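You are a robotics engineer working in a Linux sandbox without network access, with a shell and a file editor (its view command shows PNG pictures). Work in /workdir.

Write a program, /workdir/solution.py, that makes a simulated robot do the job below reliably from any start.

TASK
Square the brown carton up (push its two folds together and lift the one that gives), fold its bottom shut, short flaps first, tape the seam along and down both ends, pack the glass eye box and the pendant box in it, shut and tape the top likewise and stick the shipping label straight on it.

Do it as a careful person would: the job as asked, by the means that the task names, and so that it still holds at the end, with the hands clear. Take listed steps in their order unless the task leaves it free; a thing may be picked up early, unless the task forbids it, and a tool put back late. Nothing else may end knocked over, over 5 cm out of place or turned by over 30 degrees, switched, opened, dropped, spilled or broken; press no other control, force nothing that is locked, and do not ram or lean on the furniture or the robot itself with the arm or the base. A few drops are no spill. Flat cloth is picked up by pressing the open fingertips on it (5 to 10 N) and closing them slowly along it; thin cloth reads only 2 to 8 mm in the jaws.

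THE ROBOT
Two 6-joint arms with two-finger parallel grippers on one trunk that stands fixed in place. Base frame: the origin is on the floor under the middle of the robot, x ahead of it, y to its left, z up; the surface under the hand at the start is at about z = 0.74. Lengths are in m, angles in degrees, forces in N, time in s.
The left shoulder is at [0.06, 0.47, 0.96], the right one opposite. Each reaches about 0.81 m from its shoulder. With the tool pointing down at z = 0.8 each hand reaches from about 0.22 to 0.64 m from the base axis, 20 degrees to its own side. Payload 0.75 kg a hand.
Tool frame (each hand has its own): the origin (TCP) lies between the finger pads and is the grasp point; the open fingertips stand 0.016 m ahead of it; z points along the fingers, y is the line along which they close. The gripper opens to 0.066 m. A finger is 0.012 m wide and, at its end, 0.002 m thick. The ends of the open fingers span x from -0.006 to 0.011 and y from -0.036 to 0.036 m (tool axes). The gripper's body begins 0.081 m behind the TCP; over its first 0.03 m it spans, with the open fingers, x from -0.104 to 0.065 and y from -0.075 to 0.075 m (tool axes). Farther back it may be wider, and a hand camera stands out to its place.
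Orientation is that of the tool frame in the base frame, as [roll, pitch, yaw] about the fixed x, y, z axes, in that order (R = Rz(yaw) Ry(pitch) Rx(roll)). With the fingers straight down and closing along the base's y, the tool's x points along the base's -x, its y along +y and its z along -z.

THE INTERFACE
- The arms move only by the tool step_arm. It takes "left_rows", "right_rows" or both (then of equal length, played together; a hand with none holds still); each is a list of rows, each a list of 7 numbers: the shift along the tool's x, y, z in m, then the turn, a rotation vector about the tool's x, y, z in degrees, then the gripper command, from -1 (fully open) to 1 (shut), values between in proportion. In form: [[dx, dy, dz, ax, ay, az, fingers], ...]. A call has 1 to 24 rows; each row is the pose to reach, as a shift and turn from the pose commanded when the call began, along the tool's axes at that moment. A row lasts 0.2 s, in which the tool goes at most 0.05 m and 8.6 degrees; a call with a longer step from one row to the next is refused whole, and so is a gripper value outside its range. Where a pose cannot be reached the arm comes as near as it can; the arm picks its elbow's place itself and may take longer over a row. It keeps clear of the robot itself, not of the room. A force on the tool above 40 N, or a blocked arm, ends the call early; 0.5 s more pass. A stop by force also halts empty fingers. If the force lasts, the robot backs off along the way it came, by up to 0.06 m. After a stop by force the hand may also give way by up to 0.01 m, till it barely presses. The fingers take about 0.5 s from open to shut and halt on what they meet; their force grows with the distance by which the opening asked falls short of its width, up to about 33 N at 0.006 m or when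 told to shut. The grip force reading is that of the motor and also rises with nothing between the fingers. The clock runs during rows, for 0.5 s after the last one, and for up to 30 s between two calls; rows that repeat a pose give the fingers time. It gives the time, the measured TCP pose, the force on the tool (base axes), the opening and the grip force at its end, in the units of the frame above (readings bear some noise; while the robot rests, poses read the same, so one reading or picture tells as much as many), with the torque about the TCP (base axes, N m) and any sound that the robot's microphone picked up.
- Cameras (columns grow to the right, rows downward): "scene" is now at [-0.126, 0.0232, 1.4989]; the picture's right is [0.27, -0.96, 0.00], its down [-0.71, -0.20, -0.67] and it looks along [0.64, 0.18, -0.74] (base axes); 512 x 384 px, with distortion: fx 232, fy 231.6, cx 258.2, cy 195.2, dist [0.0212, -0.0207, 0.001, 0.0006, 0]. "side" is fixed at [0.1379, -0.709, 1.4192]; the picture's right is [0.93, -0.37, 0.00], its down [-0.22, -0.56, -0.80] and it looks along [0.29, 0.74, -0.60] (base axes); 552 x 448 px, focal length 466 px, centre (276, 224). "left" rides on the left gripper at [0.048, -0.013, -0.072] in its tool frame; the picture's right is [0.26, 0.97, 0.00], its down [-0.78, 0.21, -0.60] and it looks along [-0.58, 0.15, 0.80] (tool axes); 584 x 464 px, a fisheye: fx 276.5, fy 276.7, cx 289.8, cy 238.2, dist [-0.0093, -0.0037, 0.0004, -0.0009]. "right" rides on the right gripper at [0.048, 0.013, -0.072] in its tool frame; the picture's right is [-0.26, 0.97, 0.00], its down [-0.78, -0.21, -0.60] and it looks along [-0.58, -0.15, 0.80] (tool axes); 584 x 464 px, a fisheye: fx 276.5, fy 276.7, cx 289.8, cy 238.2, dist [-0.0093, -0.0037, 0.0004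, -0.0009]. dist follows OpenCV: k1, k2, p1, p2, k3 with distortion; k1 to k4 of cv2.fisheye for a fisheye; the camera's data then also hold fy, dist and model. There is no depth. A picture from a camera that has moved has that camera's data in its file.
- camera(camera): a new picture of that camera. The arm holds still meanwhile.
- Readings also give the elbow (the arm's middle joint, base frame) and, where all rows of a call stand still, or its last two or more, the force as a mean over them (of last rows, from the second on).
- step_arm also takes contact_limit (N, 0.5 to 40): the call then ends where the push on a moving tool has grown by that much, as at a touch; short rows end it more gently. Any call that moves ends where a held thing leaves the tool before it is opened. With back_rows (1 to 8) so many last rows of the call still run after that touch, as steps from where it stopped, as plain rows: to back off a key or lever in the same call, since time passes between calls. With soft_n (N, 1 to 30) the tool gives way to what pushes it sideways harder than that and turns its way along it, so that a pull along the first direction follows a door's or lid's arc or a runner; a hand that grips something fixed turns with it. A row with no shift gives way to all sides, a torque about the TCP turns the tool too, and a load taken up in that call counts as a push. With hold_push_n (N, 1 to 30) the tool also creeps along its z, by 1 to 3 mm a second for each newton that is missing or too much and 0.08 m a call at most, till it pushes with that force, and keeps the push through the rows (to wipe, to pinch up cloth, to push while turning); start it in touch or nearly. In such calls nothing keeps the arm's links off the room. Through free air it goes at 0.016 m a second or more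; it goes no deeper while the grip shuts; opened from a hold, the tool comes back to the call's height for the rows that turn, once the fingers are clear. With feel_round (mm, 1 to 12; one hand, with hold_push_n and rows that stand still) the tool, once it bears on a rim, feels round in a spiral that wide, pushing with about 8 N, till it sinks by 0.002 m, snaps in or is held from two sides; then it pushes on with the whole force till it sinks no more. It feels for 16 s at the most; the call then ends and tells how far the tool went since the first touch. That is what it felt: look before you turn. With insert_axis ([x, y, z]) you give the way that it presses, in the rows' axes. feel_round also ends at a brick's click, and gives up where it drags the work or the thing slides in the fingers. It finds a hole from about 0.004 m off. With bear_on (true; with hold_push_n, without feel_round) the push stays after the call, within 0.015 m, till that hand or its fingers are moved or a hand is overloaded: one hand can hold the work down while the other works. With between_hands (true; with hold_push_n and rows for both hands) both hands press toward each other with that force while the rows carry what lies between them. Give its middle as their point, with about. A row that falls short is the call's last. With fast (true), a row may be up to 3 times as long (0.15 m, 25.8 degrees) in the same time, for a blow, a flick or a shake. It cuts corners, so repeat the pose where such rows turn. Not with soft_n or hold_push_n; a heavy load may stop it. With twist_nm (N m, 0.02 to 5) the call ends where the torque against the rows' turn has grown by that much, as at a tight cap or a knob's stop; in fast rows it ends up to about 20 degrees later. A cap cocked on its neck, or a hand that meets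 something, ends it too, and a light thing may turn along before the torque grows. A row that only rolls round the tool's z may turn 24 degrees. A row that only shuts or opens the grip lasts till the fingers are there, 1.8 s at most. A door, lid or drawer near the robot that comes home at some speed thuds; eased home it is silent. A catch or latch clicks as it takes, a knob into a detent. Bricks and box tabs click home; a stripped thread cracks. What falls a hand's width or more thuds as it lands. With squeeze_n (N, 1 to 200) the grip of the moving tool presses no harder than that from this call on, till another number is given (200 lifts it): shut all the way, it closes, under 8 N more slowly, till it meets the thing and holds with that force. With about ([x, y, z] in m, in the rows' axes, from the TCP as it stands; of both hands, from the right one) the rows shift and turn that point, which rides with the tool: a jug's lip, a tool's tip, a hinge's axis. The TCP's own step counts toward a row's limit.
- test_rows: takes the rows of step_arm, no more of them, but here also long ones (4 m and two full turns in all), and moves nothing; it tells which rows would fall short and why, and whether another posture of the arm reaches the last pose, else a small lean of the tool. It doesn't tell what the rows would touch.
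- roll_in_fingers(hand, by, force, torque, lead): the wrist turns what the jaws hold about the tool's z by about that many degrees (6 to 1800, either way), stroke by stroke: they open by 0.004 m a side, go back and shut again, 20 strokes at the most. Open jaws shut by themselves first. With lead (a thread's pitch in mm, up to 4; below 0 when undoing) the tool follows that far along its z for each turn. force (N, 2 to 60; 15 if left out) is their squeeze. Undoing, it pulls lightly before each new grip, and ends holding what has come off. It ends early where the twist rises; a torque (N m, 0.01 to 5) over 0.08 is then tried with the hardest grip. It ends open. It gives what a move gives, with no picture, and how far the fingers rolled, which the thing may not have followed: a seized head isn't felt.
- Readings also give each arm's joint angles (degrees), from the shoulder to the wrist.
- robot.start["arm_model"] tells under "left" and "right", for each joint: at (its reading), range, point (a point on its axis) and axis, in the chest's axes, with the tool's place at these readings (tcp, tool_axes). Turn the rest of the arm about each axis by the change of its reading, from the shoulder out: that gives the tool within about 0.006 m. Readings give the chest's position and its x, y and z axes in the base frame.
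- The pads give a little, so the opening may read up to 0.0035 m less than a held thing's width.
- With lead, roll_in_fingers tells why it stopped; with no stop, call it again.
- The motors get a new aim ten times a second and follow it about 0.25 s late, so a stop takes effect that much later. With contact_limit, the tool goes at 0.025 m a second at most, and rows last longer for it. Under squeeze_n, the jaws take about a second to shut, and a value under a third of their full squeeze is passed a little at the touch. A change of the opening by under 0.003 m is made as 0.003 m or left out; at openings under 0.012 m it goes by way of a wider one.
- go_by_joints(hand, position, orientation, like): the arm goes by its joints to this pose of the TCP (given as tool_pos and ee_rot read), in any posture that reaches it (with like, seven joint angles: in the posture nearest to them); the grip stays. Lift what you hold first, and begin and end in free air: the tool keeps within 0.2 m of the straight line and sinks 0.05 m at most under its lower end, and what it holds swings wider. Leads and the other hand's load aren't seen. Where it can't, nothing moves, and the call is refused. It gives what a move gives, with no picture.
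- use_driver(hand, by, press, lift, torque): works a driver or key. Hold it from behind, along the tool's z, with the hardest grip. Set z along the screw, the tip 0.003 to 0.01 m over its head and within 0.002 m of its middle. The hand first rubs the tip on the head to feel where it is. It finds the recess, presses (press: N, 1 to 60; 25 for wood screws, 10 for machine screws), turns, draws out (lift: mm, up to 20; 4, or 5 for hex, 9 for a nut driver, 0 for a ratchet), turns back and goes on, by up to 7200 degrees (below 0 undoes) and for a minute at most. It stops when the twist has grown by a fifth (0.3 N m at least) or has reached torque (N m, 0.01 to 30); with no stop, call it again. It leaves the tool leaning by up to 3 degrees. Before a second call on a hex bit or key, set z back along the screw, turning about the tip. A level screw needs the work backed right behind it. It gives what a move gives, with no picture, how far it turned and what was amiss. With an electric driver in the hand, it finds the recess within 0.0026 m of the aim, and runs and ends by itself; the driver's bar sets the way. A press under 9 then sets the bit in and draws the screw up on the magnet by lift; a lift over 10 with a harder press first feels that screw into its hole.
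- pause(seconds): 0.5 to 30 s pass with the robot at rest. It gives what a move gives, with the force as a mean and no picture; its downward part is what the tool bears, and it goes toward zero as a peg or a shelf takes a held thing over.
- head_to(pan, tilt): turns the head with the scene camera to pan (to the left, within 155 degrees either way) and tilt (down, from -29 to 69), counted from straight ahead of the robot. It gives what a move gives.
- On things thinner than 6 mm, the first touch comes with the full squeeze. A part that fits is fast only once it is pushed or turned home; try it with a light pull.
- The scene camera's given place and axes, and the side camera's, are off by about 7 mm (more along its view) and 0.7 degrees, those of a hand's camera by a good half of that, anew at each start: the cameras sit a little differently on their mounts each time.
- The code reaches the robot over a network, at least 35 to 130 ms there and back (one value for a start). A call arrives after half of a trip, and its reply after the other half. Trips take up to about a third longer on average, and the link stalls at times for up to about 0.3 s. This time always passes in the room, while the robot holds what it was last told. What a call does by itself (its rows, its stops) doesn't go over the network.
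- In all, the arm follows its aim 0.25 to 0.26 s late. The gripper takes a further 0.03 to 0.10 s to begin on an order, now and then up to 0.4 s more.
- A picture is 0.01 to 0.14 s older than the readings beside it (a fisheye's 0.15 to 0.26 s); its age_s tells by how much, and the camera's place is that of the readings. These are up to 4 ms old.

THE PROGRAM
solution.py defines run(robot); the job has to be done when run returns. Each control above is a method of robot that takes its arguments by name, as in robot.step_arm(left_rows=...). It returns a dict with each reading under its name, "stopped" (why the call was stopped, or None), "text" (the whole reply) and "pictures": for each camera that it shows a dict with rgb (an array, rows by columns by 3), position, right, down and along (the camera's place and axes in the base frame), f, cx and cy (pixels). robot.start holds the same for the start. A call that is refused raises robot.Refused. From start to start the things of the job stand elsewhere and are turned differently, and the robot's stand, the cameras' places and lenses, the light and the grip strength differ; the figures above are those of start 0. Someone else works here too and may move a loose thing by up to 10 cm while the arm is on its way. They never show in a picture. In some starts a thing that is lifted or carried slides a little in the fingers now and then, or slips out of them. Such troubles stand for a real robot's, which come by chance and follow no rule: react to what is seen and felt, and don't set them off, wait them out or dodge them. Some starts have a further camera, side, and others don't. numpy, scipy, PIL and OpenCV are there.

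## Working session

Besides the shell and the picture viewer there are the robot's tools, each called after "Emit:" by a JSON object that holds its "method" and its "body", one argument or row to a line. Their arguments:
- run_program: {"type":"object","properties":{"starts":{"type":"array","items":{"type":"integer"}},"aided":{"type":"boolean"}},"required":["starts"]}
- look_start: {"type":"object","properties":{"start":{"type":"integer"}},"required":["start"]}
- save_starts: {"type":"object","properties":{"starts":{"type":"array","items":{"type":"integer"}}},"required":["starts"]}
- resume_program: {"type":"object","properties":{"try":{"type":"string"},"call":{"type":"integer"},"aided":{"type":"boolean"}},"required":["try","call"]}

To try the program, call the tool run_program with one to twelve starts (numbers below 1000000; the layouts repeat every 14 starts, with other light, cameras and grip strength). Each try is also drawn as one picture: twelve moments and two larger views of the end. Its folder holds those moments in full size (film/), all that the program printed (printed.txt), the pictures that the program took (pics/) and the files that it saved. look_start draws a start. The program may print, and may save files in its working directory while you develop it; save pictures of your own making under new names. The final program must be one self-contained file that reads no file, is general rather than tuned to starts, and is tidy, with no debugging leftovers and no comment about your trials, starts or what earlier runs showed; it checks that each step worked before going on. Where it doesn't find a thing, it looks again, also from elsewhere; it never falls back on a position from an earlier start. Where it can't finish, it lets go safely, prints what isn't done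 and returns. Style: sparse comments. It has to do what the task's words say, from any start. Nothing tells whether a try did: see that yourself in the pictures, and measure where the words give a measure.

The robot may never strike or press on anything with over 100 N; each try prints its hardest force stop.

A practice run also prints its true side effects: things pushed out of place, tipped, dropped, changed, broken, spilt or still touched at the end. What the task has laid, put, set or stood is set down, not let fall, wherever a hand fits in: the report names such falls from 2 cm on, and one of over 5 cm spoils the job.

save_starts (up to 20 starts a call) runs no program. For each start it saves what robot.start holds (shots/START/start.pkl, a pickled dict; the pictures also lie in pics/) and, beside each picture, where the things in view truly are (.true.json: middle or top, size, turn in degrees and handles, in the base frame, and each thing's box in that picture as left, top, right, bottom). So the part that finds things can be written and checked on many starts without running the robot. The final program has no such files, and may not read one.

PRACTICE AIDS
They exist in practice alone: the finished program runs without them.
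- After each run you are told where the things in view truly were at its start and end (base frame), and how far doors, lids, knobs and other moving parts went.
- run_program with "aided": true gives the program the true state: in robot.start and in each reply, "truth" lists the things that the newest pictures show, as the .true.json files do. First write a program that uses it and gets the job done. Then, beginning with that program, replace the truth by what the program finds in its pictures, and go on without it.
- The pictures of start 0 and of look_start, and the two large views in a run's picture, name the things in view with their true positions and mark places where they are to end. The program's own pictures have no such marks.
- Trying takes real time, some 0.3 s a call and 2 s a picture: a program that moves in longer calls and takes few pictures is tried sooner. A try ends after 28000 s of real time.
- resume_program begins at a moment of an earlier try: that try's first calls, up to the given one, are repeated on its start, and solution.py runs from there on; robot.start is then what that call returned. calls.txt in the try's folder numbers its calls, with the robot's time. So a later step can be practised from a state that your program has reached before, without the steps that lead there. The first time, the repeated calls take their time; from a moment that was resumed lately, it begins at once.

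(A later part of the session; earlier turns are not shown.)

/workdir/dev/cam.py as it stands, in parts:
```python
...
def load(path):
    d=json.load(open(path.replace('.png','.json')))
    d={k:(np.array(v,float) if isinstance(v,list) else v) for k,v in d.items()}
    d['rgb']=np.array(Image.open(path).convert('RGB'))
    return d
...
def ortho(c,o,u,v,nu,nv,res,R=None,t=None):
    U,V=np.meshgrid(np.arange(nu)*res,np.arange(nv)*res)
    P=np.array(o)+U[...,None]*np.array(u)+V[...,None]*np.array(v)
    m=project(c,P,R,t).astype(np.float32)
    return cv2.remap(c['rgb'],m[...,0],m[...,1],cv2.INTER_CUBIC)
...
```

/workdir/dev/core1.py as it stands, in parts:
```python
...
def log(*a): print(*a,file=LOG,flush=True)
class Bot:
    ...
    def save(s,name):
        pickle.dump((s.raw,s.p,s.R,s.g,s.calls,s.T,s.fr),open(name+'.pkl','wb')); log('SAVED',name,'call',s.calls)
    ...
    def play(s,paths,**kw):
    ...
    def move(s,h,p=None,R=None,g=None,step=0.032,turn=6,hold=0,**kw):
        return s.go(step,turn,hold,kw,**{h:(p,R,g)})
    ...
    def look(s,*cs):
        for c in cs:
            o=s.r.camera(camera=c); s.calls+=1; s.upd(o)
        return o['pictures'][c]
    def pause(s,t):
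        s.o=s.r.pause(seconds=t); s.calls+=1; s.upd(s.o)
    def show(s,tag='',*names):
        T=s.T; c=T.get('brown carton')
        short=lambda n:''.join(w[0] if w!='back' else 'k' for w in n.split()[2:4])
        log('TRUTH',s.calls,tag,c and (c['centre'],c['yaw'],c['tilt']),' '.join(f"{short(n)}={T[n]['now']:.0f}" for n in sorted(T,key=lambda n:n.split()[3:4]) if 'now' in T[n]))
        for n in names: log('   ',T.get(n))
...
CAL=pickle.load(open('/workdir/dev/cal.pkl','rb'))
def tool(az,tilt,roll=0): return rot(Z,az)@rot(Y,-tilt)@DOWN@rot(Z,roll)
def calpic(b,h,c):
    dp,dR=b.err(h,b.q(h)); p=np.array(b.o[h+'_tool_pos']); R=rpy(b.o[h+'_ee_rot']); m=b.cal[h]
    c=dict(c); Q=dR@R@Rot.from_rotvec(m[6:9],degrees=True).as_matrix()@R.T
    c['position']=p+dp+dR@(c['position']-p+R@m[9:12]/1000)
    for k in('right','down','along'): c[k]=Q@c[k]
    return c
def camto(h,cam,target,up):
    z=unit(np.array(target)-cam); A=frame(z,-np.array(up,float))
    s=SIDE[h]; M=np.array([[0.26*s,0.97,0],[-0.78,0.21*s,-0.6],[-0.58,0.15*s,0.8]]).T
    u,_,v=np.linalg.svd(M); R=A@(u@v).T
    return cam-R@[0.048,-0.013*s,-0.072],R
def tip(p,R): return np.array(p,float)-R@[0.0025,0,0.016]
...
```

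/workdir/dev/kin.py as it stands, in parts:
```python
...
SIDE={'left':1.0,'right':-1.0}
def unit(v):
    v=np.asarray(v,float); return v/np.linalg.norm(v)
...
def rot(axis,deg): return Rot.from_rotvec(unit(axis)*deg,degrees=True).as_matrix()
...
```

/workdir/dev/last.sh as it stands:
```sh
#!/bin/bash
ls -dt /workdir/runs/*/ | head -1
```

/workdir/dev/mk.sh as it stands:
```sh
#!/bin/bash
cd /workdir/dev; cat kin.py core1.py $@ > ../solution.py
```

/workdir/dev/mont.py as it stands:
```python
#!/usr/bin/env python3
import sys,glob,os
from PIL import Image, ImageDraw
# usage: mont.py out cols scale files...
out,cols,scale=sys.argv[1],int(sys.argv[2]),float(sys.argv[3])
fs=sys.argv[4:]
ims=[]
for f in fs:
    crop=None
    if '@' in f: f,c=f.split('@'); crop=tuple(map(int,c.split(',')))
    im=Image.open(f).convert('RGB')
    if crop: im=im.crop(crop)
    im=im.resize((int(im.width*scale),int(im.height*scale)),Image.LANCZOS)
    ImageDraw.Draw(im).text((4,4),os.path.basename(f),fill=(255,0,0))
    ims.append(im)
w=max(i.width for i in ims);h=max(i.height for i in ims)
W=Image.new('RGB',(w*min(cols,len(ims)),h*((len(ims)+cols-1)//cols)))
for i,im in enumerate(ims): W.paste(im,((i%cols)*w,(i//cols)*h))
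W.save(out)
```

Emit:
{"method": "resume_program", "body": {
  "try": "009_start1",
  "call": 42,
  "aided": true
}}

```text
start 1: the program ran to its end; ended at 179 s after 12 calls; force stops 0; side effects: none; picture: runs/011_start1/film.png
truly, at the start (base frame, m): brown carton middle [0.39, -0.009, 0.742], turned -88.0 degrees; glass eye box middle [0.313, 0.257, 0.765], turned 107.0 degrees; brown carton inside top [0.352, -0.01, 0.836], turned -88.0 degrees; pendant box middle [0.423, 0.271, 0.76], turned -88.0 degrees; shipping label middle [0.579, 0.175, 0.815], turned -74.0 degrees; brown carton left bottom flap middle [0.303, 0.001, 0.749], turned to 0.0 degrees (shut 90.0, open 0.0); brown carton front bottom flap middle [0.299, -0.012, 0.742], turned to 0.0 degrees (shut 90.0, open 0.0); brown carton left wall middle [0.389, 0.004, 0.749], turned to 2.0 degrees (shut 90.0, open 0.0); brown carton back bottom flap middle [0.306, -0.197, 0.752], turned to 0.0 degrees (shut 90.0, open 0.0); brown carton back wall middle [0.396, -0.193, 0.752], turned to 178.0 degrees (shut 90.0, open 0.0); brown carton left top flap middle [0.475, 0.007, 0.749], turned to 0.0 degrees (shut 90.0, open 0.0); brown carton front top flap middle [0.48, -0.005, 0.742], turned to 0.0 degrees (shut 90.0, open 0.0); brown carton back top flap middle [0.486, -0.19, 0.752], turned to 0.0 degrees (shut 90.0, open 0.0); label feeder middle [0.604, 0.182, 0.777], turned -74.0 degrees
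truly, at the end (base frame, m): brown carton middle [0.394, 0.0, 0.742], turned -88.0 degrees; glass eye box middle [0.313, 0.257, 0.765], turned 107.0 degrees; pendant box middle [0.423, 0.271, 0.76], turned -88.0 degrees; shipping label middle [0.579, 0.175, 0.815], turned -74.0 degrees; brown carton left wall middle [0.391, 0.088, 0.835], turned to 78.0 degrees (shut 90.0, open 0.0); brown carton back wall middle [0.396, -0.038, 0.926], turned to 102.0 degrees (shut 90.0, open 0.0); brown carton left bottom flap middle [0.305, 0.085, 0.835], turned to -0.0 degrees (shut 90.0, open 0.0); brown carton left top flap middle [0.477, 0.09, 0.834], turned to 0.7 degrees (shut 90.0, open 0.0); brown carton back bottom flap middle [0.306, -0.041, 0.926], turned to 0.0 degrees (shut 90.0, open 0.0); brown carton back top flap middle [0.486, -0.035, 0.926], turned to 0.0 degrees (shut 90.0, open 0.0); brown carton right wall middle [0.399, -0.126, 0.834], turned to 78.0 degrees (shut 90.0, open 0.0); brown carton right bottom flap middle [0.312, -0.128, 0.834], turned to 0.0 degrees (shut 90.0, open 0.0); brown carton right top flap middle [0.485, -0.123, 0.834], turned to 0.0 degrees (shut 90.0, open 0.0); label feeder middle [0.604, 0.182, 0.777], turned -74.0 degrees; brown carton front bottom flap middle [0.304, -0.003, 0.742], turned to 0.4 degrees (shut 90.0, open 0.0); brown carton front top flap middle [0.484, 0.004, 0.742], turned to 0.0 degrees (shut 90.0, open 0.0)
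truly, parts that move: brown carton left bottom flap turns from 90 (shut) to 0 (open) degrees: 0 at the start, 0 to 0 on the way, -0 at the end; brown carton front bottom flap turns from 90 (shut) to 0 (open) degrees: 0 at the start, 0 to 0.5 on the way, 0.4 at the end; brown carton left wall turns from 90 (shut) to 0 (open) degrees: 2 at the start, 2 to 129.4 on the way, 78 at the end; brown carton back bottom flap turns from 90 (shut) to 0 (open) degrees: 0 at the start, 0 to 0 on the way, 0 at the end; brown carton back wall turns from 90 (shut) to 0 (open) degrees: 178 at the start, 50.6 to 178 on the way, 102 at the end; brown carton left top flap turns from 90 (shut) to 0 (open) degrees: 0 at the start, 0 to 0.7 on the way, 0.7 at the end; brown carton front top flap turns from 90 (shut) to 0 (open) degrees: 0 at the start, 0 to 0 on the way, 0 at the end; brown carton back top flap turns from 90 (shut) to 0 (open) degrees: 0 at the start, 0 to 0 on the way, 0 at the end
```

```bash
cd /workdir; cat $(dev/last.sh)/log.txt
```

```text
TRUTH 42  ([0.394, 0.0, 0.742], -88.0, 0) lb=-0 fb=0 kb=0 rb=-0 lt=1 ft=0 kt=0 rt=-0 lw=129 kw=51 rw=129
TRUTH 46 held ([0.394, 0.0, 0.742], -88.0, 0) lb=-0 fb=0 kb=0 rb=0 lt=1 ft=0 kt=0 rt=0 lw=129 kw=51 rw=129
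47 139 r [ 0.398 -0.021  0.939] e [ 0 -4 -6] [-1  1  0] F [5 5 1] w 39.9
TRUTH 48 rel ([0.394, 0.0, 0.742], -88.0, 0) lb=-0 fb=0 kb=0 rb=0 lt=1 ft=0 kt=0 rt=0 lw=116 kw=64 rw=116
49 145 r [ 0.398 -0.121  0.979] e [ 0 -4 -5] [0 1 0] F [4 3 0] w 39.9
TRUTH 50 rel ([0.394, 0.0, 0.742], -88.0, 0) lb=-0 fb=0 kb=0 rb=0 lt=1 ft=0 kt=0 rt=0 lw=78 kw=102 rw=78
51 148 r [ 0.398 -0.171  1.019] e [ 1 -4 -5] [0 1 0] F [5 4 0] w 39.9
TRUTH 52 rel ([0.394, 0.0, 0.742], -88.0, 0) lb=-0 fb=0 kb=0 rb=0 lt=1 ft=0 kt=0 rt=0 lw=78 kw=102 rw=78
TRUTH 54 rel ([0.394, 0.0, 0.742], -88.0, 0) lb=-0 fb=0 kb=0 rb=0 lt=1 ft=0 kt=0 rt=0 lw=78 kw=102 rw=78
SAVED free call 54
```

```bash
cd /workdir; cat > dev/e4.py <<'E'
def run(robot):
    b=Bot(robot,CAL[1],'/workdir/runs/009_start1/over.pkl'); b.show()
    c=b.T['brown carton']; a=c['yaw']+90; Q=rot(Z,a); o=np.array([*c['centre'][:2],0.74])
    P=lambda x,y,z:o+Q@[x,y,z]
    RR=b.R['right']
    def arc(t0,t1,r=0.177):
        path=[(tip(P(0,-0.105-r*np.cos(np.radians(t))-0.004*np.sin(np.radians(t)),r*np.sin(np.radians(t))+0.004),RR),RR,-0.2) for t in np.linspace(t0,t1,int(abs(t1-t0)/8)+2)]
        b.move('right',*path[0]); b.play({'right':path}); b.look('scene'); b.show(t1)
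    for T in (10,20,40,80,160,320):
        for i in range(int(np.ceil(T/30))): b.pause(T/np.ceil(T/30))
        arc(128,45); arc(45,128)
E
dev/mk.sh e4.py
```

```text
(no output)
```

Emit:
{"method": "resume_program", "body": {
  "try": "009_start1",
  "call": 42,
  "aided": true
}}

```text
start 1: the program ran to its end; ended at 736 s after 60 calls; force stops 0; side effects: carton right is still touched; picture: runs/012_start1/film.png
truly, at the start (base frame, m): brown carton middle [0.39, -0.009, 0.742], turned -88.0 degrees; glass eye box middle [0.313, 0.257, 0.765], turned 107.0 degrees; brown carton inside top [0.352, -0.01, 0.836], turned -88.0 degrees; pendant box middle [0.423, 0.271, 0.76], turned -88.0 degrees; shipping label middle [0.579, 0.175, 0.815], turned -74.0 degrees; brown carton left bottom flap middle [0.303, 0.001, 0.749], turned to 0.0 degrees (shut 90.0, open 0.0); brown carton front bottom flap middle [0.299, -0.012, 0.742], turned to 0.0 degrees (shut 90.0, open 0.0); brown carton left wall middle [0.389, 0.004, 0.749], turned to 2.0 degrees (shut 90.0, open 0.0); brown carton back bottom flap middle [0.306, -0.197, 0.752], turned to 0.0 degrees (shut 90.0, open 0.0); brown carton back wall middle [0.396, -0.193, 0.752], turned to 178.0 degrees (shut 90.0, open 0.0); brown carton left top flap middle [0.475, 0.007, 0.749], turned to 0.0 degrees (shut 90.0, open 0.0); brown carton front top flap middle [0.48, -0.005, 0.742], turned to 0.0 degrees (shut 90.0, open 0.0); brown carton back top flap middle [0.486, -0.19, 0.752], turned to 0.0 degrees (shut 90.0, open 0.0); label feeder middle [0.604, 0.182, 0.777], turned -74.0 degrees
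truly, at the end (base frame, m): brown carton middle [0.396, 0.002, 0.742], turned -87.0 degrees; glass eye box middle [0.313, 0.257, 0.765], turned 107.0 degrees; brown carton inside top [0.359, 0.001, 0.836], turned -87.0 degrees; pendant box middle [0.423, 0.271, 0.76], turned -88.0 degrees; shipping label middle [0.579, 0.175, 0.815], turned -74.0 degrees; brown carton right wall middle [0.398, -0.047, 0.818], turned to 128.1 degrees (shut 90.0, open 0.0); brown carton left wall middle [0.388, 0.166, 0.815], turned to 128.1 degrees (shut 90.0, open 0.0); brown carton back wall middle [0.39, 0.117, 0.891], turned to 51.9 degrees (shut 90.0, open 0.0); brown carton right top flap middle [0.484, -0.043, 0.817], turned to 0.0 degrees (shut 90.0, open 0.0); brown carton right bottom flap middle [0.312, -0.051, 0.817], turned to 0.0 degrees (shut 90.0, open 0.0); brown carton left bottom flap middle [0.302, 0.162, 0.815], turned to -0.0 degrees (shut 90.0, open 0.0); brown carton left top flap middle [0.474, 0.169, 0.816], turned to 0.7 degrees (shut 90.0, open 0.0); brown carton back bottom flap middle [0.3, 0.112, 0.891], turned to 0.0 degrees (shut 90.0, open 0.0); brown carton back top flap middle [0.48, 0.121, 0.891], turned to 0.0 degrees (shut 90.0, open 0.0); brown carton front bottom flap middle [0.306, -0.002, 0.742], turned to 0.4 degrees (shut 90.0, open 0.0); label feeder middle [0.604, 0.182, 0.777], turned -74.0 degrees
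truly, parts that move: brown carton left bottom flap turns from 90 (shut) to 0 (open) degrees: 0 at the start, 0 to 0 on the way, -0 at the end; brown carton front bottom flap turns from 90 (shut) to 0 (open) degrees: 0 at the start, 0 to 0.5 on the way, 0.4 at the end; brown carton left wall turns from 90 (shut) to 0 (open) degrees: 2 at the start, 2 to 129.4 on the way, 128.1 at the end; brown carton back bottom flap turns from 90 (shut) to 0 (open) degrees: 0 at the start, 0 to 0 on the way, 0 at the end; brown carton back wall turns from 90 (shut) to 0 (open) degrees: 178 at the start, 50.6 to 178 on the way, 51.9 at the end; brown carton left top flap turns from 90 (shut) to 0 (open) degrees: 0 at the start, 0 to 0.7 on the way, 0.7 at the end; brown carton front top flap turns from 90 (shut) to 0 (open) degrees: 0 at the start, 0 to 0 on the way, 0 at the end; brown carton back top flap turns from 90 (shut) to 0 (open) degrees: 0 at the start, 0 to 0 on the way, 0 at the end
```

```bash
cd /workdir; cut -c1-200 $(dev/last.sh)/log.txt | sed 's/lb=.*rt=[-0-9]*//' | awk '/TRUTH/{print t, $0; next}{t=$2}'
```

```text
 TRUTH 42  ([0.394, 0.0, 0.742], -88.0, 0)  lw=129 kw=51 rw=129
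60 TRUTH 46 45 ([0.394, 0.0, 0.742], -88.0, 0)  lw=77 kw=103 rw=77
63 TRUTH 49 128 ([0.394, 0.0, 0.742], -88.0, 0)  lw=129 kw=51 rw=129
88 TRUTH 53 45 ([0.395, 0.001, 0.742], -88.0, 0)  lw=77 kw=103 rw=77
92 TRUTH 56 128 ([0.395, 0.001, 0.742], -88.0, 0)  lw=129 kw=51 rw=129
137 TRUTH 61 45 ([0.395, 0.001, 0.742], -87.0, 0)  lw=77 kw=103 rw=77
141 TRUTH 64 128 ([0.395, 0.002, 0.742], -88.0, 0)  lw=128 kw=52 rw=128
226 TRUTH 70 45 ([0.395, 0.002, 0.742], -87.0, 0)  lw=77 kw=103 rw=77
230 TRUTH 73 128 ([0.395, 0.002, 0.742], -88.0, 0)  lw=128 kw=52 rw=128
398 TRUTH 82 45 ([0.395, 0.002, 0.742], -87.0, 0)  lw=77 kw=103 rw=77
402 TRUTH 85 128 ([0.395, 0.002, 0.742], -87.0, 0)  lw=128 kw=52 rw=128
732 TRUTH 99 45 ([0.396, 0.002, 0.742], -87.0, 0)  lw=77 kw=103 rw=77
736 TRUTH 102 128 ([0.396, 0.002, 0.742], -87.0, 0)  lw=128 kw=52 rw=128
```

```bash
cd /workdir
python3 -c "
import json,glob
for s in range(14):
  seen={}
  for f in glob.glob(f'shots/{s}/pics/*.true.json'):
    for t in json.load(open(f))['things']: seen[t['name']]=t
  if s==1: print([ (k,v) for k,v in seen.items() if 'carton' not in k and 'box' not in k])
  g=[v for k,v in seen.items() if 'tape' in k or 'gun' in k]; c=seen['brown carton']
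  print(s,c['centre'][:2],c['yaw'],[(v['centre'],v['yaw'],v.get('handles')) for v in g])
"; cat dev/cam.py; ls runs/002_start0/pics | tr '\n' ' '
```

```text
0 [0.412, -0.028] -90.0 []
[('shipping label', {'name': 'shipping label', 'centre': [0.579, 0.175, 0.815], 'size': [0.092, 0.114, 0.0], 'yaw': -74.0, 'tilt': 0, 'foot_top_z': [0.814, 0.816], 'box': [217, 250, 277, 299]}), ('label feeder', {'name': 'label feeder', 'centre': [0.604, 0.182, 0.777], 'size': [0.12, 0.118, 0.075], 'yaw': -74.0, 'tilt': 0, 'foot_top_z': [0.74, 0.815], 'box': [214, 241, 287, 308]})]
1 [0.39, -0.009] -88.0 []
2 [0.308, 0.085] -88.0 [([0.414, -0.314, 0.769], 3.0, [[0.322, -0.337, 0.769]])]
3 [0.408, -0.042] -76.0 []
4 [0.392, -0.062] -97.0 []
5 [0.437, -0.006] -107.0 [([0.519, -0.35, 0.769], 32.0, [[0.45, -0.415, 0.769]])]
6 [0.439, -0.04] -80.0 []
7 [0.412, -0.028] -90.0 []
8 [0.412, -0.028] -90.0 []
9 [0.362, -0.028] -90.0 [([0.424, -0.426, 0.769], 10.0, [[0.335, -0.459, 0.769]])]
10 [0.446, -0.042] -91.0 []
11 [0.502, -0.06] -90.0 []
12 [0.412, -0.028] -90.0 [([0.474, -0.426, 0.769], 10.0, [[0.385, -0.459, 0.769]])]
13 [0.362, 0.072] -90.0 [([0.424, -0.326, 0.769], 10.0, [[0.335, -0.359, 0.769]])]
import numpy as np, json, cv2, pickle, os
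from PIL import Image
from scipy.spatial.transform import Rotation as Rot
def load(path):
    d=json.load(open(path.replace('.png','.json')))
    d={k:(np.array(v,float) if isinstance(v,list) else v) for k,v in d.items()}
    d['rgb']=np.array(Image.open(path).convert('RGB'))
    return d
def axes(c):
    A=np.c_[c['right'],c['down'],c['along']]
    u,_,v=np.linalg.svd(A); return u@v
def project(c,P,R=None,t=None):
    R=axes(c) if R is None else R; t=c['position'] if t is None else t
    q=(np.asarray(P,float)-t)@R
    x,y,z=q[...,0],q[...,1],q[...,2]
    m=c.get('model'); k=c.get('dist')
    if m=='fisheye':
        r=np.hypot(x,y)+1e-12; th=np.arctan2(r,z); t2=th*th
        td=th*(1+t2*(k[0]+t2*(k[1]+t2*(k[2]+t2*k[3]))))
        a,b=x/r*td,y/r*td
    else:
        a,b=x/z,y/z
        if m=='radial':
            r2=a*a+b*b; s=1+r2*(k[0]+r2*(k[1]+r2*k[4]))
            a,b=a*s+2*k[2]*a*b+k[3]*(r2+2*a*a), b*s+k[2]*(r2+2*b*b)+2*k[3]*a*b
    return np.stack([c['f']*a+c['cx'],c.get('fy',c['f'])*b+c['cy']],-1)
def ray(c,uv,R=None):
    R=axes(c) if R is None else R
    uv=np.asarray(uv,float)
    a=(uv[...,0]-c['cx'])/c['f']; b=(uv[...,1]-c['cy'])/c.get('fy',c['f'])
    m=c.get('model'); k=c.get('dist')
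    if m=='fisheye':
        td=np.hypot(a,b)+1e-12; th=td.copy()
        for _ in range(8):
            t2=th*th; th=td/(1+t2*(k[0]+t2*(k[1]+t2*(k[2]+t2*k[3]))))
        d=np.stack([np.sin(th)*a/td,np.sin(th)*b/td,np.cos(th)],-1)
    else:
        x,y=a,b
        if m=='radial':
            for _ in range(8):
                r2=x*x+y*y; s=1+r2*(k[0]+r2*(k[1]+r2*k[4]))
                x,y=(a-2*k[2]*x*y-k[3]*(r2+2*x*x))/s,(b-k[2]*(r2+2*y*y)-2*k[3]*x*y)/s
        d=np.stack([x,y,np.ones_like(x)],-1); d/=np.linalg.norm(d,axis=-1,keepdims=True)
    return d@R.T
def onplane(c,uv,z,R=None,t=None):
    t=c['position'] if t is None else t
    d=ray(c,uv,R); return t+d*((z-t[2])/d[...,2])[...,None]
def ortho(c,o,u,v,nu,nv,res,R=None,t=None):
    U,V=np.meshgrid(np.arange(nu)*res,np.arange(nv)*res)
    P=np.array(o)+U[...,None]*np.array(u)+V[...,None]*np.array(v)
    m=project(c,P,R,t).astype(np.float32)
    return cv2.remap(c['rgb'],m[...,0],m[...,1],cv2.INTER_CUBIC)
def truth(s):
    T={}
    for c in ['scene','side','right','left']:
        p=f'/workdir/shots/{s}/pics/000_{c}.true.json'
        if os.path.exists(p):
            for t in json.load(open(p))['things']: T[t['name']]=t
    return T
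000_left.json 000_left.png 000_right.json 000_right.png 000_scene.json 000_scene.png 000_side.json 000_side.png 002_scene.json 002_scene.png 004_right.json 004_right.png 006_right.json 006_right.png 008_right.json 008_right.png 011_right.json 011_right.png 014_right.json 014_right.png 016_right.json 016_right.png 019_right.json 019_right.png 021_left.json 021_left.png 023_left.json 023_left.png 
```

```bash
cd /workdir; cat > dev/e5.py <<'E'
def run(robot):
    b=Bot(robot,CAL[1]); data=[]
    b.o=robot.head_to(pan=-30,tilt=50); b.calls+=1; b.look('scene'); log([t for n,t in b.T.items() if 'carton' not in n])
    g=[t for n,t in b.T.items() if 'tape' in n][0]; c=np.array(g['centre']); Q=rot(Z,g['yaw'])
    for cam,tgt in [([0,0,0.22],[0,0,0]),([0.08,0,0.13],[0.09,0,0]),([-0.07,0,0.14],[-0.07,0,0]),([0.05,0.13,0.11],[0.09,0,0]),([0.05,-0.13,0.11],[0.09,0,0]),([-0.05,0.14,0.12],[-0.03,0,0]),([-0.05,-0.14,0.12],[-0.03,0,0])]:
        up=Q@X if cam[1]==0 else Z
        p,R=camto('right',c+Q@cam,c+Q@tgt,up)
        try:
            b.move('right',[*b.p['right'][:2],0.98]); b.move('right',[*p[:2],0.98],R); b.move('right',p,R,hold=1)
            data.append(calpic(b,'right',b.look('right')))
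        except RuntimeError as e: log(e)
    pickle.dump((g,data),open('gun.pkl','wb'))
E
dev/mk.sh e5.py
```

```text
(no output)
```

Emit:
{"method": "run_program", "body": {
  "starts": [1],
  "aided": true
}}

```text
start 1: the program crashed; ended at 2 s after 2 calls; force stops 0; side effects: none; picture: runs/013_start1/film.png
truly, at the start (base frame, m): brown carton middle [0.39, -0.009, 0.742], turned -88.0 degrees; glass eye box middle [0.313, 0.257, 0.765], turned 107.0 degrees; brown carton inside top [0.352, -0.01, 0.836], turned -88.0 degrees; pendant box middle [0.423, 0.271, 0.76], turned -88.0 degrees; shipping label middle [0.579, 0.175, 0.815], turned -74.0 degrees; brown carton left bottom flap middle [0.303, 0.001, 0.749], turned to 0.0 degrees (shut 90.0, open 0.0); brown carton front bottom flap middle [0.299, -0.012, 0.742], turned to 0.0 degrees (shut 90.0, open 0.0); brown carton left wall middle [0.389, 0.004, 0.749], turned to 2.0 degrees (shut 90.0, open 0.0); brown carton back bottom flap middle [0.306, -0.197, 0.752], turned to 0.0 degrees (shut 90.0, open 0.0); brown carton back wall middle [0.396, -0.193, 0.752], turned to 178.0 degrees (shut 90.0, open 0.0); brown carton left top flap middle [0.475, 0.007, 0.749], turned to 0.0 degrees (shut 90.0, open 0.0); brown carton front top flap middle [0.48, -0.005, 0.742], turned to 0.0 degrees (shut 90.0, open 0.0); brown carton back top flap middle [0.486, -0.19, 0.752], turned to 0.0 degrees (shut 90.0, open 0.0); label feeder middle [0.604, 0.182, 0.777], turned -74.0 degrees
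truly, at the end (base frame, m): brown carton middle [0.39, -0.009, 0.742], turned -88.0 degrees; glass eye box middle [0.313, 0.257, 0.765], turned 107.0 degrees; brown carton inside top [0.352, -0.01, 0.836], turned -88.0 degrees; pendant box middle [0.423, 0.271, 0.76], turned -88.0 degrees; shipping label middle [0.579, 0.175, 0.815], turned -74.0 degrees; brown carton left bottom flap middle [0.303, 0.001, 0.749], turned to 0.0 degrees (shut 90.0, open 0.0); brown carton front bottom flap middle [0.299, -0.012, 0.742], turned to 0.0 degrees (shut 90.0, open 0.0); brown carton left wall middle [0.389, 0.004, 0.749], turned to 2.0 degrees (shut 90.0, open 0.0); brown carton back bottom flap middle [0.306, -0.197, 0.752], turned to 0.0 degrees (shut 90.0, open 0.0); brown carton back wall middle [0.396, -0.193, 0.752], turned to 178.0 degrees (shut 90.0, open 0.0); brown carton left top flap middle [0.475, 0.007, 0.749], turned to 0.0 degrees (shut 90.0, open 0.0); brown carton front top flap middle [0.48, -0.005, 0.742], turned to 0.0 degrees (shut 90.0, open 0.0); brown carton back top flap middle [0.486, -0.19, 0.752], turned to 0.0 degrees (shut 90.0, open 0.0); label feeder middle [0.604, 0.182, 0.777], turned -74.0 degrees
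truly, parts that move: brown carton left bottom flap turns from 90 (shut) to 0 (open) degrees: 0 at the start, 0 to 0 on the way, 0 at the end; brown carton front bottom flap turns from 90 (shut) to 0 (open) degrees: 0 at the start, 0 to 0 on the way, 0 at the end; brown carton left wall turns from 90 (shut) to 0 (open) degrees: 2 at the start, 2 to 2 on the way, 2 at the end; brown carton back bottom flap turns from 90 (shut) to 0 (open) degrees: 0 at the start, 0 to 0 on the way, 0 at the end; brown carton back wall turns from 90 (shut) to 0 (open) degrees: 178 at the start, 178 to 178 on the way, 178 at the end; brown carton left top flap turns from 90 (shut) to 0 (open) degrees: 0 at the start, 0 to 0 on the way, 0 at the end; brown carton front top flap turns from 90 (shut) to 0 (open) degrees: 0 at the start, 0 to 0 on the way, 0 at the end; brown carton back top flap turns from 90 (shut) to 0 (open) degrees: 0 at the start, 0 to 0 on the way, 0 at the end
Traceback (most recent call last):
  File "solution.py", line 141, in run
    g=[t for n,t in b.T.items() if 'tape' in n][0]; c=np.array(g['centre']); Q=rot(Z,g['yaw'])
      ~~~~~~~~~~~~~~~~~~~~~~~~~~~~~~~~~~~~~~~~~^^^
IndexError: list index out of range
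```

```bash
cd /workdir; d=$(dev/last.sh); grep -v '^[0-9]' $d/log.txt | cut -c1-900; ls $d/pics | grep png
```

```text
[{'name': 'glass eye box', 'centre': [0.313, 0.257, 0.765], 'size': [0.11, 0.055, 0.05], 'yaw': 107.0, 'tilt': 0, 'foot_top_z': [0.74, 0.79]}, {'name': 'pendant box', 'centre': [0.423, 0.271, 0.76], 'size': [0.13, 0.052, 0.04], 'yaw': -88.0, 'tilt': 0, 'foot_top_z': [0.74, 0.78]}, {'name': 'shipping label', 'centre': [0.579, 0.175, 0.815], 'size': [0.092, 0.114, 0.0], 'yaw': -74.0, 'tilt': 0, 'foot_top_z': [0.814, 0.816]}, {'name': 'label feeder', 'centre': [0.604, 0.182, 0.777], 'size': [0.12, 0.118, 0.075], 'yaw': -74.0, 'tilt': 0, 'foot_top_z': [0.74, 0.815]}]
000_left.png
000_right.png
000_scene.png
000_side.png
002_scene.png
```

```bash
cd /workdir; d=$(dev/last.sh); python3 -c "
import json
print([t['name'] for t in json.load(open('shots/2/pics/000_scene.true.json'))['things'] if 'carton' not in t['name']])
import glob
for f in glob.glob('shots/2/pics/*.true.json'): print([t for t in json.load(open(f))['things'] if 'gun' in t['name'] or 'tape' in t['name']])
"; python3 dev/mont.py tmp/m.png 2 1 $d/pics/002_scene.png $d/pics/000_side.png
```

```text
['glass eye box', 'pendant box', 'shipping label', 'label feeder', 'red tape gun', 'clay scale', 'clay scale', 'clay scale']
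[{'name': 'red tape gun', 'centre': [0.414, -0.314, 0.769], 'size': [0.307, 0.125, 0.058], 'yaw': 3.0, 'tilt': 0, 'foot_top_z': [0.74, 0.798], 'handles': [[0.322, -0.337, 0.769]], 'box': [421, 309, 495, 421]}]
[{'name': 'red tape gun', 'centre': [0.414, -0.314, 0.769], 'size': [0.307, 0.125, 0.058], 'yaw': 3.0, 'tilt': 0, 'foot_top_z': [0.74, 0.798], 'handles': [[0.322, -0.337, 0.769]], 'box': [319, 176, 358, 245]}]
[{'name': 'red tape gun', 'centre': [0.414, -0.314, 0.769], 'size': [0.307, 0.125, 0.058], 'yaw': 3.0, 'tilt': 0, 'foot_top_z': [0.74, 0.798], 'handles': [[0.322, -0.337, 0.769]], 'box': [345, -34, 475, 210]}]
[{'name': 'red tape gun', 'centre': [0.414, -0.314, 0.769], 'size': [0.307, 0.125, 0.058], 'yaw': 3.0, 'tilt': 0, 'foot_top_z': [0.74, 0.798], 'handles': [[0.322, -0.337, 0.769]]}]
```

View /workdir/tmp/m.png

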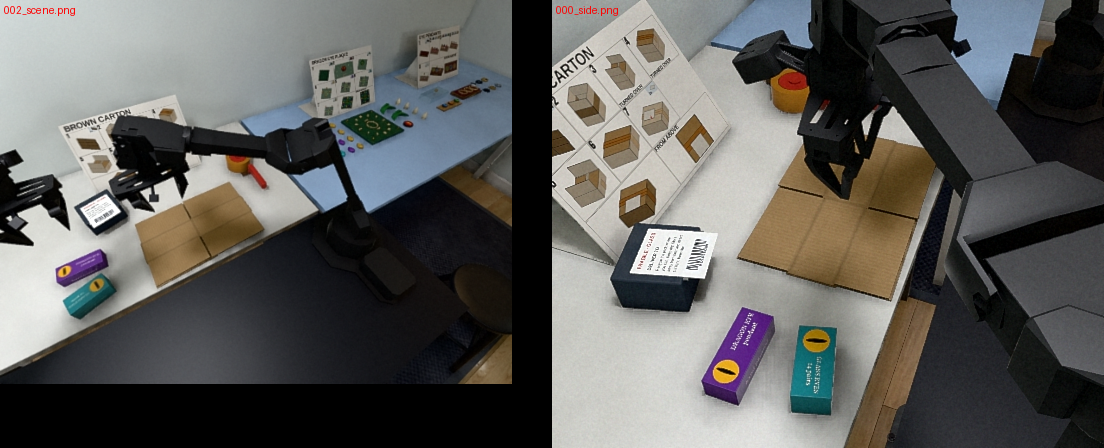

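```bash
cd /workdir; sed -i "s/b.o=robot.head_to.*$/b.move('right',[0.42,-0.42,1.0],tool(0,20)); b.look('right'); log([t for n,t in b.T.items() if 'tape' in n])/" dev/e5.py; dev/mk.sh e5.py
```

```text
(no output)
```

Emit:
{"method": "run_program", "body": {
  "starts": [1],
  "aided": true
}}

```text
start 1: the program ran to its end; ended at 18 s after 13 calls; force stops 0; side effects: none; picture: runs/014_start1/film.png
truly, at the start (base frame, m): brown carton middle [0.39, -0.009, 0.742], turned -88.0 degrees; glass eye box middle [0.313, 0.257, 0.765], turned 107.0 degrees; brown carton inside top [0.352, -0.01, 0.836], turned -88.0 degrees; pendant box middle [0.423, 0.271, 0.76], turned -88.0 degrees; shipping label middle [0.579, 0.175, 0.815], turned -74.0 degrees; brown carton left bottom flap middle [0.303, 0.001, 0.749], turned to 0.0 degrees (shut 90.0, open 0.0); brown carton front bottom flap middle [0.299, -0.012, 0.742], turned to 0.0 degrees (shut 90.0, open 0.0); brown carton left wall middle [0.389, 0.004, 0.749], turned to 2.0 degrees (shut 90.0, open 0.0); brown carton back bottom flap middle [0.306, -0.197, 0.752], turned to 0.0 degrees (shut 90.0, open 0.0); brown carton back wall middle [0.396, -0.193, 0.752], turned to 178.0 degrees (shut 90.0, open 0.0); brown carton left top flap middle [0.475, 0.007, 0.749], turned to 0.0 degrees (shut 90.0, open 0.0); brown carton front top flap middle [0.48, -0.005, 0.742], turned to 0.0 degrees (shut 90.0, open 0.0); brown carton back top flap middle [0.486, -0.19, 0.752], turned to 0.0 degrees (shut 90.0, open 0.0); label feeder middle [0.604, 0.182, 0.777], turned -74.0 degrees
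truly, at the end (base frame, m): brown carton middle [0.39, -0.009, 0.742], turned -88.0 degrees; glass eye box middle [0.313, 0.257, 0.765], turned 107.0 degrees; brown carton inside top [0.352, -0.01, 0.836], turned -88.0 degrees; pendant box middle [0.423, 0.271, 0.76], turned -88.0 degrees; shipping label middle [0.579, 0.175, 0.815], turned -74.0 degrees; red tape gun middle [0.58, -0.384, 0.769], turned -1.0 degrees; brown carton right top flap middle [0.483, -0.203, 0.745], turned to -0.0 degrees (shut 90.0, open 0.0); brown carton back top flap middle [0.486, -0.19, 0.752], turned to 0.0 degrees (shut 90.0, open 0.0); brown carton right wall middle [0.396, -0.206, 0.745], turned to 2.0 degrees (shut 90.0, open 0.0); brown carton back wall middle [0.396, -0.193, 0.752], turned to 178.0 degrees (shut 90.0, open 0.0); brown carton right bottom flap middle [0.31, -0.209, 0.745], turned to -0.0 degrees (shut 90.0, open 0.0); brown carton back bottom flap middle [0.306, -0.197, 0.752], turned to 0.0 degrees (shut 90.0, open 0.0); brown carton left bottom flap middle [0.303, 0.001, 0.749], turned to 0.0 degrees (shut 90.0, open 0.0); brown carton left wall middle [0.389, 0.004, 0.749], turned to 2.0 degrees (shut 90.0, open 0.0); brown carton front bottom flap middle [0.299, -0.012, 0.742], turned to 0.0 degrees (shut 90.0, open 0.0); brown carton left top flap middle [0.475, 0.007, 0.749], turned to 0.0 degrees (shut 90.0, open 0.0)
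truly, parts that move: brown carton left bottom flap turns from 90 (shut) to 0 (open) degrees: 0 at the start, 0 to 0 on the way, 0 at the end; brown carton front bottom flap turns from 90 (shut) to 0 (open) degrees: 0 at the start, 0 to 0 on the way, 0 at the end; brown carton left wall turns from 90 (shut) to 0 (open) degrees: 2 at the start, 2 to 2 on the way, 2 at the end; brown carton back bottom flap turns from 90 (shut) to 0 (open) degrees: 0 at the start, 0 to 0 on the way, 0 at the end; brown carton back wall turns from 90 (shut) to 0 (open) degrees: 178 at the start, 178 to 178 on the way, 178 at the end; brown carton left top flap turns from 90 (shut) to 0 (open) degrees: 0 at the start, 0 to 0 on the way, 0 at the end; brown carton front top flap turns from 90 (shut) to 0 (open) degrees: 0 at the start, 0 to 0 on the way, 0 at the end; brown carton back top flap turns from 90 (shut) to 0 (open) degrees: 0 at the start, 0 to 0 on the way, 0 at the end
```

```bash
cd /workdir; d=$(dev/last.sh); grep -v '^[0-9]' $d/log.txt | cut -c1-300; ls $d/pics | grep png; python3 dev/mont.py tmp/m.png 3 0.85 $(ls $d/pics/0*_right.png | tail -n +3 | head -6)
```

```text
[{'name': 'red tape gun', 'centre': [0.58, -0.384, 0.769], 'size': [0.307, 0.125, 0.058], 'yaw': -1.0, 'tilt': 0, 'foot_top_z': [0.74, 0.798], 'handles': [[0.486, -0.399, 0.769]]}]
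limit right [ 0.5774 -0.385   0.98  ] [ 10.8784  13.608   94.9758 -10.4285  35.7166 177.2633]
limit right [ 0.6609 -0.3864  0.98  ] [  9.036   27.3333  75.5171  -8.9502  36.8249 174.0138]
limit right [ 0.5065 -0.3852  0.98  ] [ 12.5815   1.3936 111.3727 -11.8137  31.8519 174.3639]
limit right [ 0.5685 -0.3573  0.98  ] None
limit right [ 0.6491 -0.4482  0.8265] [-18.0026  73.2442  47.5385  88.0495  88.8807  44.3057]
limit right [ 0.6035 -0.3903  0.98  ] [  8.255   20.667  118.9088 182.2926  46.8173 -15.8897]
000_left.png
000_right.png
000_scene.png
000_side.png
002_right.png
015_right.png
```

View /workdir/tmp/m.png

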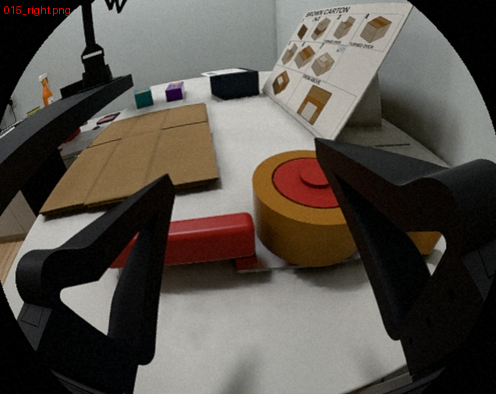

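```bash
cd /workdir; cat >> dev/core1.py <<'E'
def aim(h,target,R,d):
    s=SIDE[h]; return np.array(target)-d*(R@unit([-0.58,0.15*s,0.8]))-R@[0.048,-0.013*s,-0.072]
E
cat > dev/e5.py <<'E'
def run(robot):
    b=Bot(robot,CAL[1]); data=[]
    b.move('right',[0.42,-0.42,1.0],tool(0,20)); b.look('right')
    g=[t for n,t in b.T.items() if 'tape' in n][0]; c=np.array(g['centre']); Q=rot(Z,g['yaw'])
    for tgt,R,d in [([0,0,0],tool(0,-20),0.25),([0.09,0,0],tool(0,-15),0.17),([-0.07,0,0],tool(0,-30),0.17),([0.09,0,0],tool(-80,10),0.18),([-0.04,0,0],tool(-90,10),0.18),([0.09,0,0],tool(80,10),0.18),([-0.04,0,0],tool(90,10),0.18)]:
        p=aim('right',c+Q@tgt,R,d)
        try:
            b.move('right',[*b.p['right'][:2],0.92]); b.move('right',[*p[:2],0.92],R); b.move('right',p,R,hold=1)
            data.append(calpic(b,'right',b.look('right')))
        except RuntimeError as e: log(e)
    pickle.dump((g,data),open('gun.pkl','wb'))
E
dev/mk.sh e5.py
```

```text
(no output)
```

Emit:
{"method": "run_program", "body": {
  "starts": [1],
  "aided": true
}}

```text
start 1: the program ran to its end; ended at 30 s after 22 calls; force stops 0; side effects: none; picture: runs/015_start1/film.png
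truly, at the start (base frame, m): brown carton middle [0.39, -0.009, 0.742], turned -88.0 degrees; glass eye box middle [0.313, 0.257, 0.765], turned 107.0 degrees; brown carton inside top [0.352, -0.01, 0.836], turned -88.0 degrees; pendant box middle [0.423, 0.271, 0.76], turned -88.0 degrees; shipping label middle [0.579, 0.175, 0.815], turned -74.0 degrees; brown carton left bottom flap middle [0.303, 0.001, 0.749], turned to 0.0 degrees (shut 90.0, open 0.0); brown carton front bottom flap middle [0.299, -0.012, 0.742], turned to 0.0 degrees (shut 90.0, open 0.0); brown carton left wall middle [0.389, 0.004, 0.749], turned to 2.0 degrees (shut 90.0, open 0.0); brown carton back bottom flap middle [0.306, -0.197, 0.752], turned to 0.0 degrees (shut 90.0, open 0.0); brown carton back wall middle [0.396, -0.193, 0.752], turned to 178.0 degrees (shut 90.0, open 0.0); brown carton left top flap middle [0.475, 0.007, 0.749], turned to 0.0 degrees (shut 90.0, open 0.0); brown carton front top flap middle [0.48, -0.005, 0.742], turned to 0.0 degrees (shut 90.0, open 0.0); brown carton back top flap middle [0.486, -0.19, 0.752], turned to 0.0 degrees (shut 90.0, open 0.0); label feeder middle [0.604, 0.182, 0.777], turned -74.0 degrees
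truly, at the end (base frame, m): brown carton middle [0.39, -0.009, 0.742], turned -88.0 degrees; glass eye box middle [0.313, 0.257, 0.765], turned 107.0 degrees; brown carton inside top [0.352, -0.01, 0.836], turned -88.0 degrees; pendant box middle [0.423, 0.271, 0.76], turned -88.0 degrees; shipping label middle [0.579, 0.175, 0.815], turned -74.0 degrees; red tape gun middle [0.58, -0.384, 0.769], turned -1.0 degrees; brown carton right top flap middle [0.483, -0.203, 0.745], turned to -0.0 degrees (shut 90.0, open 0.0); brown carton back top flap middle [0.486, -0.19, 0.752], turned to 0.0 degrees (shut 90.0, open 0.0); brown carton back wall middle [0.396, -0.193, 0.752], turned to 178.0 degrees (shut 90.0, open 0.0); brown carton back bottom flap middle [0.306, -0.197, 0.752], turned to 0.0 degrees (shut 90.0, open 0.0); brown carton left bottom flap middle [0.303, 0.001, 0.749], turned to 0.0 degrees (shut 90.0, open 0.0); brown carton left wall middle [0.389, 0.004, 0.749], turned to 2.0 degrees (shut 90.0, open 0.0); brown carton front bottom flap middle [0.299, -0.012, 0.742], turned to 0.0 degrees (shut 90.0, open 0.0); brown carton left top flap middle [0.475, 0.007, 0.749], turned to 0.0 degrees (shut 90.0, open 0.0); brown carton front top flap middle [0.48, -0.005, 0.742], turned to 0.0 degrees (shut 90.0, open 0.0); label feeder middle [0.604, 0.182, 0.777], turned -74.0 degrees
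truly, parts that move: brown carton left bottom flap turns from 90 (shut) to 0 (open) degrees: 0 at the start, 0 to 0 on the way, 0 at the end; brown carton front bottom flap turns from 90 (shut) to 0 (open) degrees: 0 at the start, 0 to 0 on the way, 0 at the end; brown carton left wall turns from 90 (shut) to 0 (open) degrees: 2 at the start, 2 to 2 on the way, 2 at the end; brown carton back bottom flap turns from 90 (shut) to 0 (open) degrees: 0 at the start, 0 to 0 on the way, 0 at the end; brown carton back wall turns from 90 (shut) to 0 (open) degrees: 178 at the start, 178 to 178 on the way, 178 at the end; brown carton left top flap turns from 90 (shut) to 0 (open) degrees: 0 at the start, 0 to 0 on the way, 0 at the end; brown carton front top flap turns from 90 (shut) to 0 (open) degrees: 0 at the start, 0 to 0 on the way, 0 at the end; brown carton back top flap turns from 90 (shut) to 0 (open) degrees: 0 at the start, 0 to 0 on the way, 0 at the end
```

```bash
cd /workdir; d=$(dev/last.sh); grep -v '^[0-9]' $d/log.txt | cut -c1-300; python3 dev/mont.py tmp/m.png 3 0.85 $(ls $d/pics/0*_right.png | tail -n +3 | head -7)
```

```text
limit right [ 0.5851 -0.3663  0.92  ] None
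limit right [ 0.5909 -0.3414  0.92  ] None
limit right [ 0.6444 -0.4502  0.92  ] None
```

View /workdir/tmp/m.png

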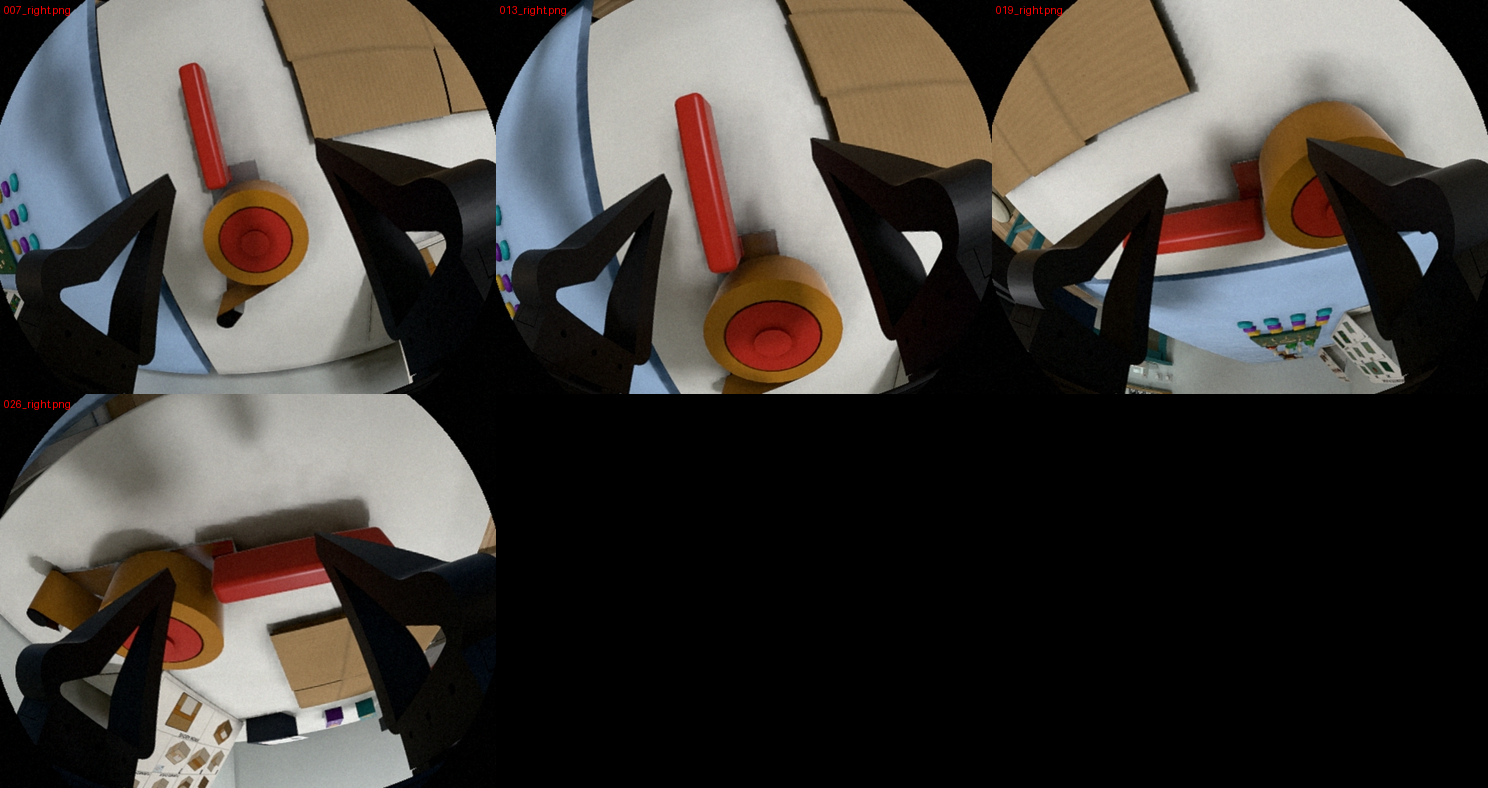

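```bash
cd /workdir; cat > tmp/g.py <<'E'
import sys; sys.path.insert(0,'dev')
from cam import *
g,data=pickle.load(open('runs/015_start1/gun.pkl','rb'))
c=np.array(g['centre']); Q=Rot.from_euler('z',g['yaw'],degrees=True).as_matrix()
out=[]
for d,z in ((data[0],0.025),(data[0],-0.025)):
    res=0.0003; im=ortho(d,c+Q@[-0.17,0.08,z],Q[:,0],-Q[:,1],1150,520,res).copy()
    for x in range(-160,171,20):
        u=int((x/1000+0.17)/res); cv2.putText(im,str(x),(u-10,12),0,0.4,(0,0,255))
        for y in range(-60,61,20):
            v=int((0.08-y/1000)/res); cv2.circle(im,(u,v),1,(0,255,255),-1); cv2.putText(im,str(y),(0,v+4),0,0.4,(0,0,255))
    out.append(im)
Image.fromarray(np.vstack(out)).save('tmp/m.png')
E
python3 tmp/g.py;  python3 dev/mont.py tmp/m2.png 3 0.85 runs/002_start0/pics/0{06,08,11,14,16,19}_right.png
```

```text
(no output)
```

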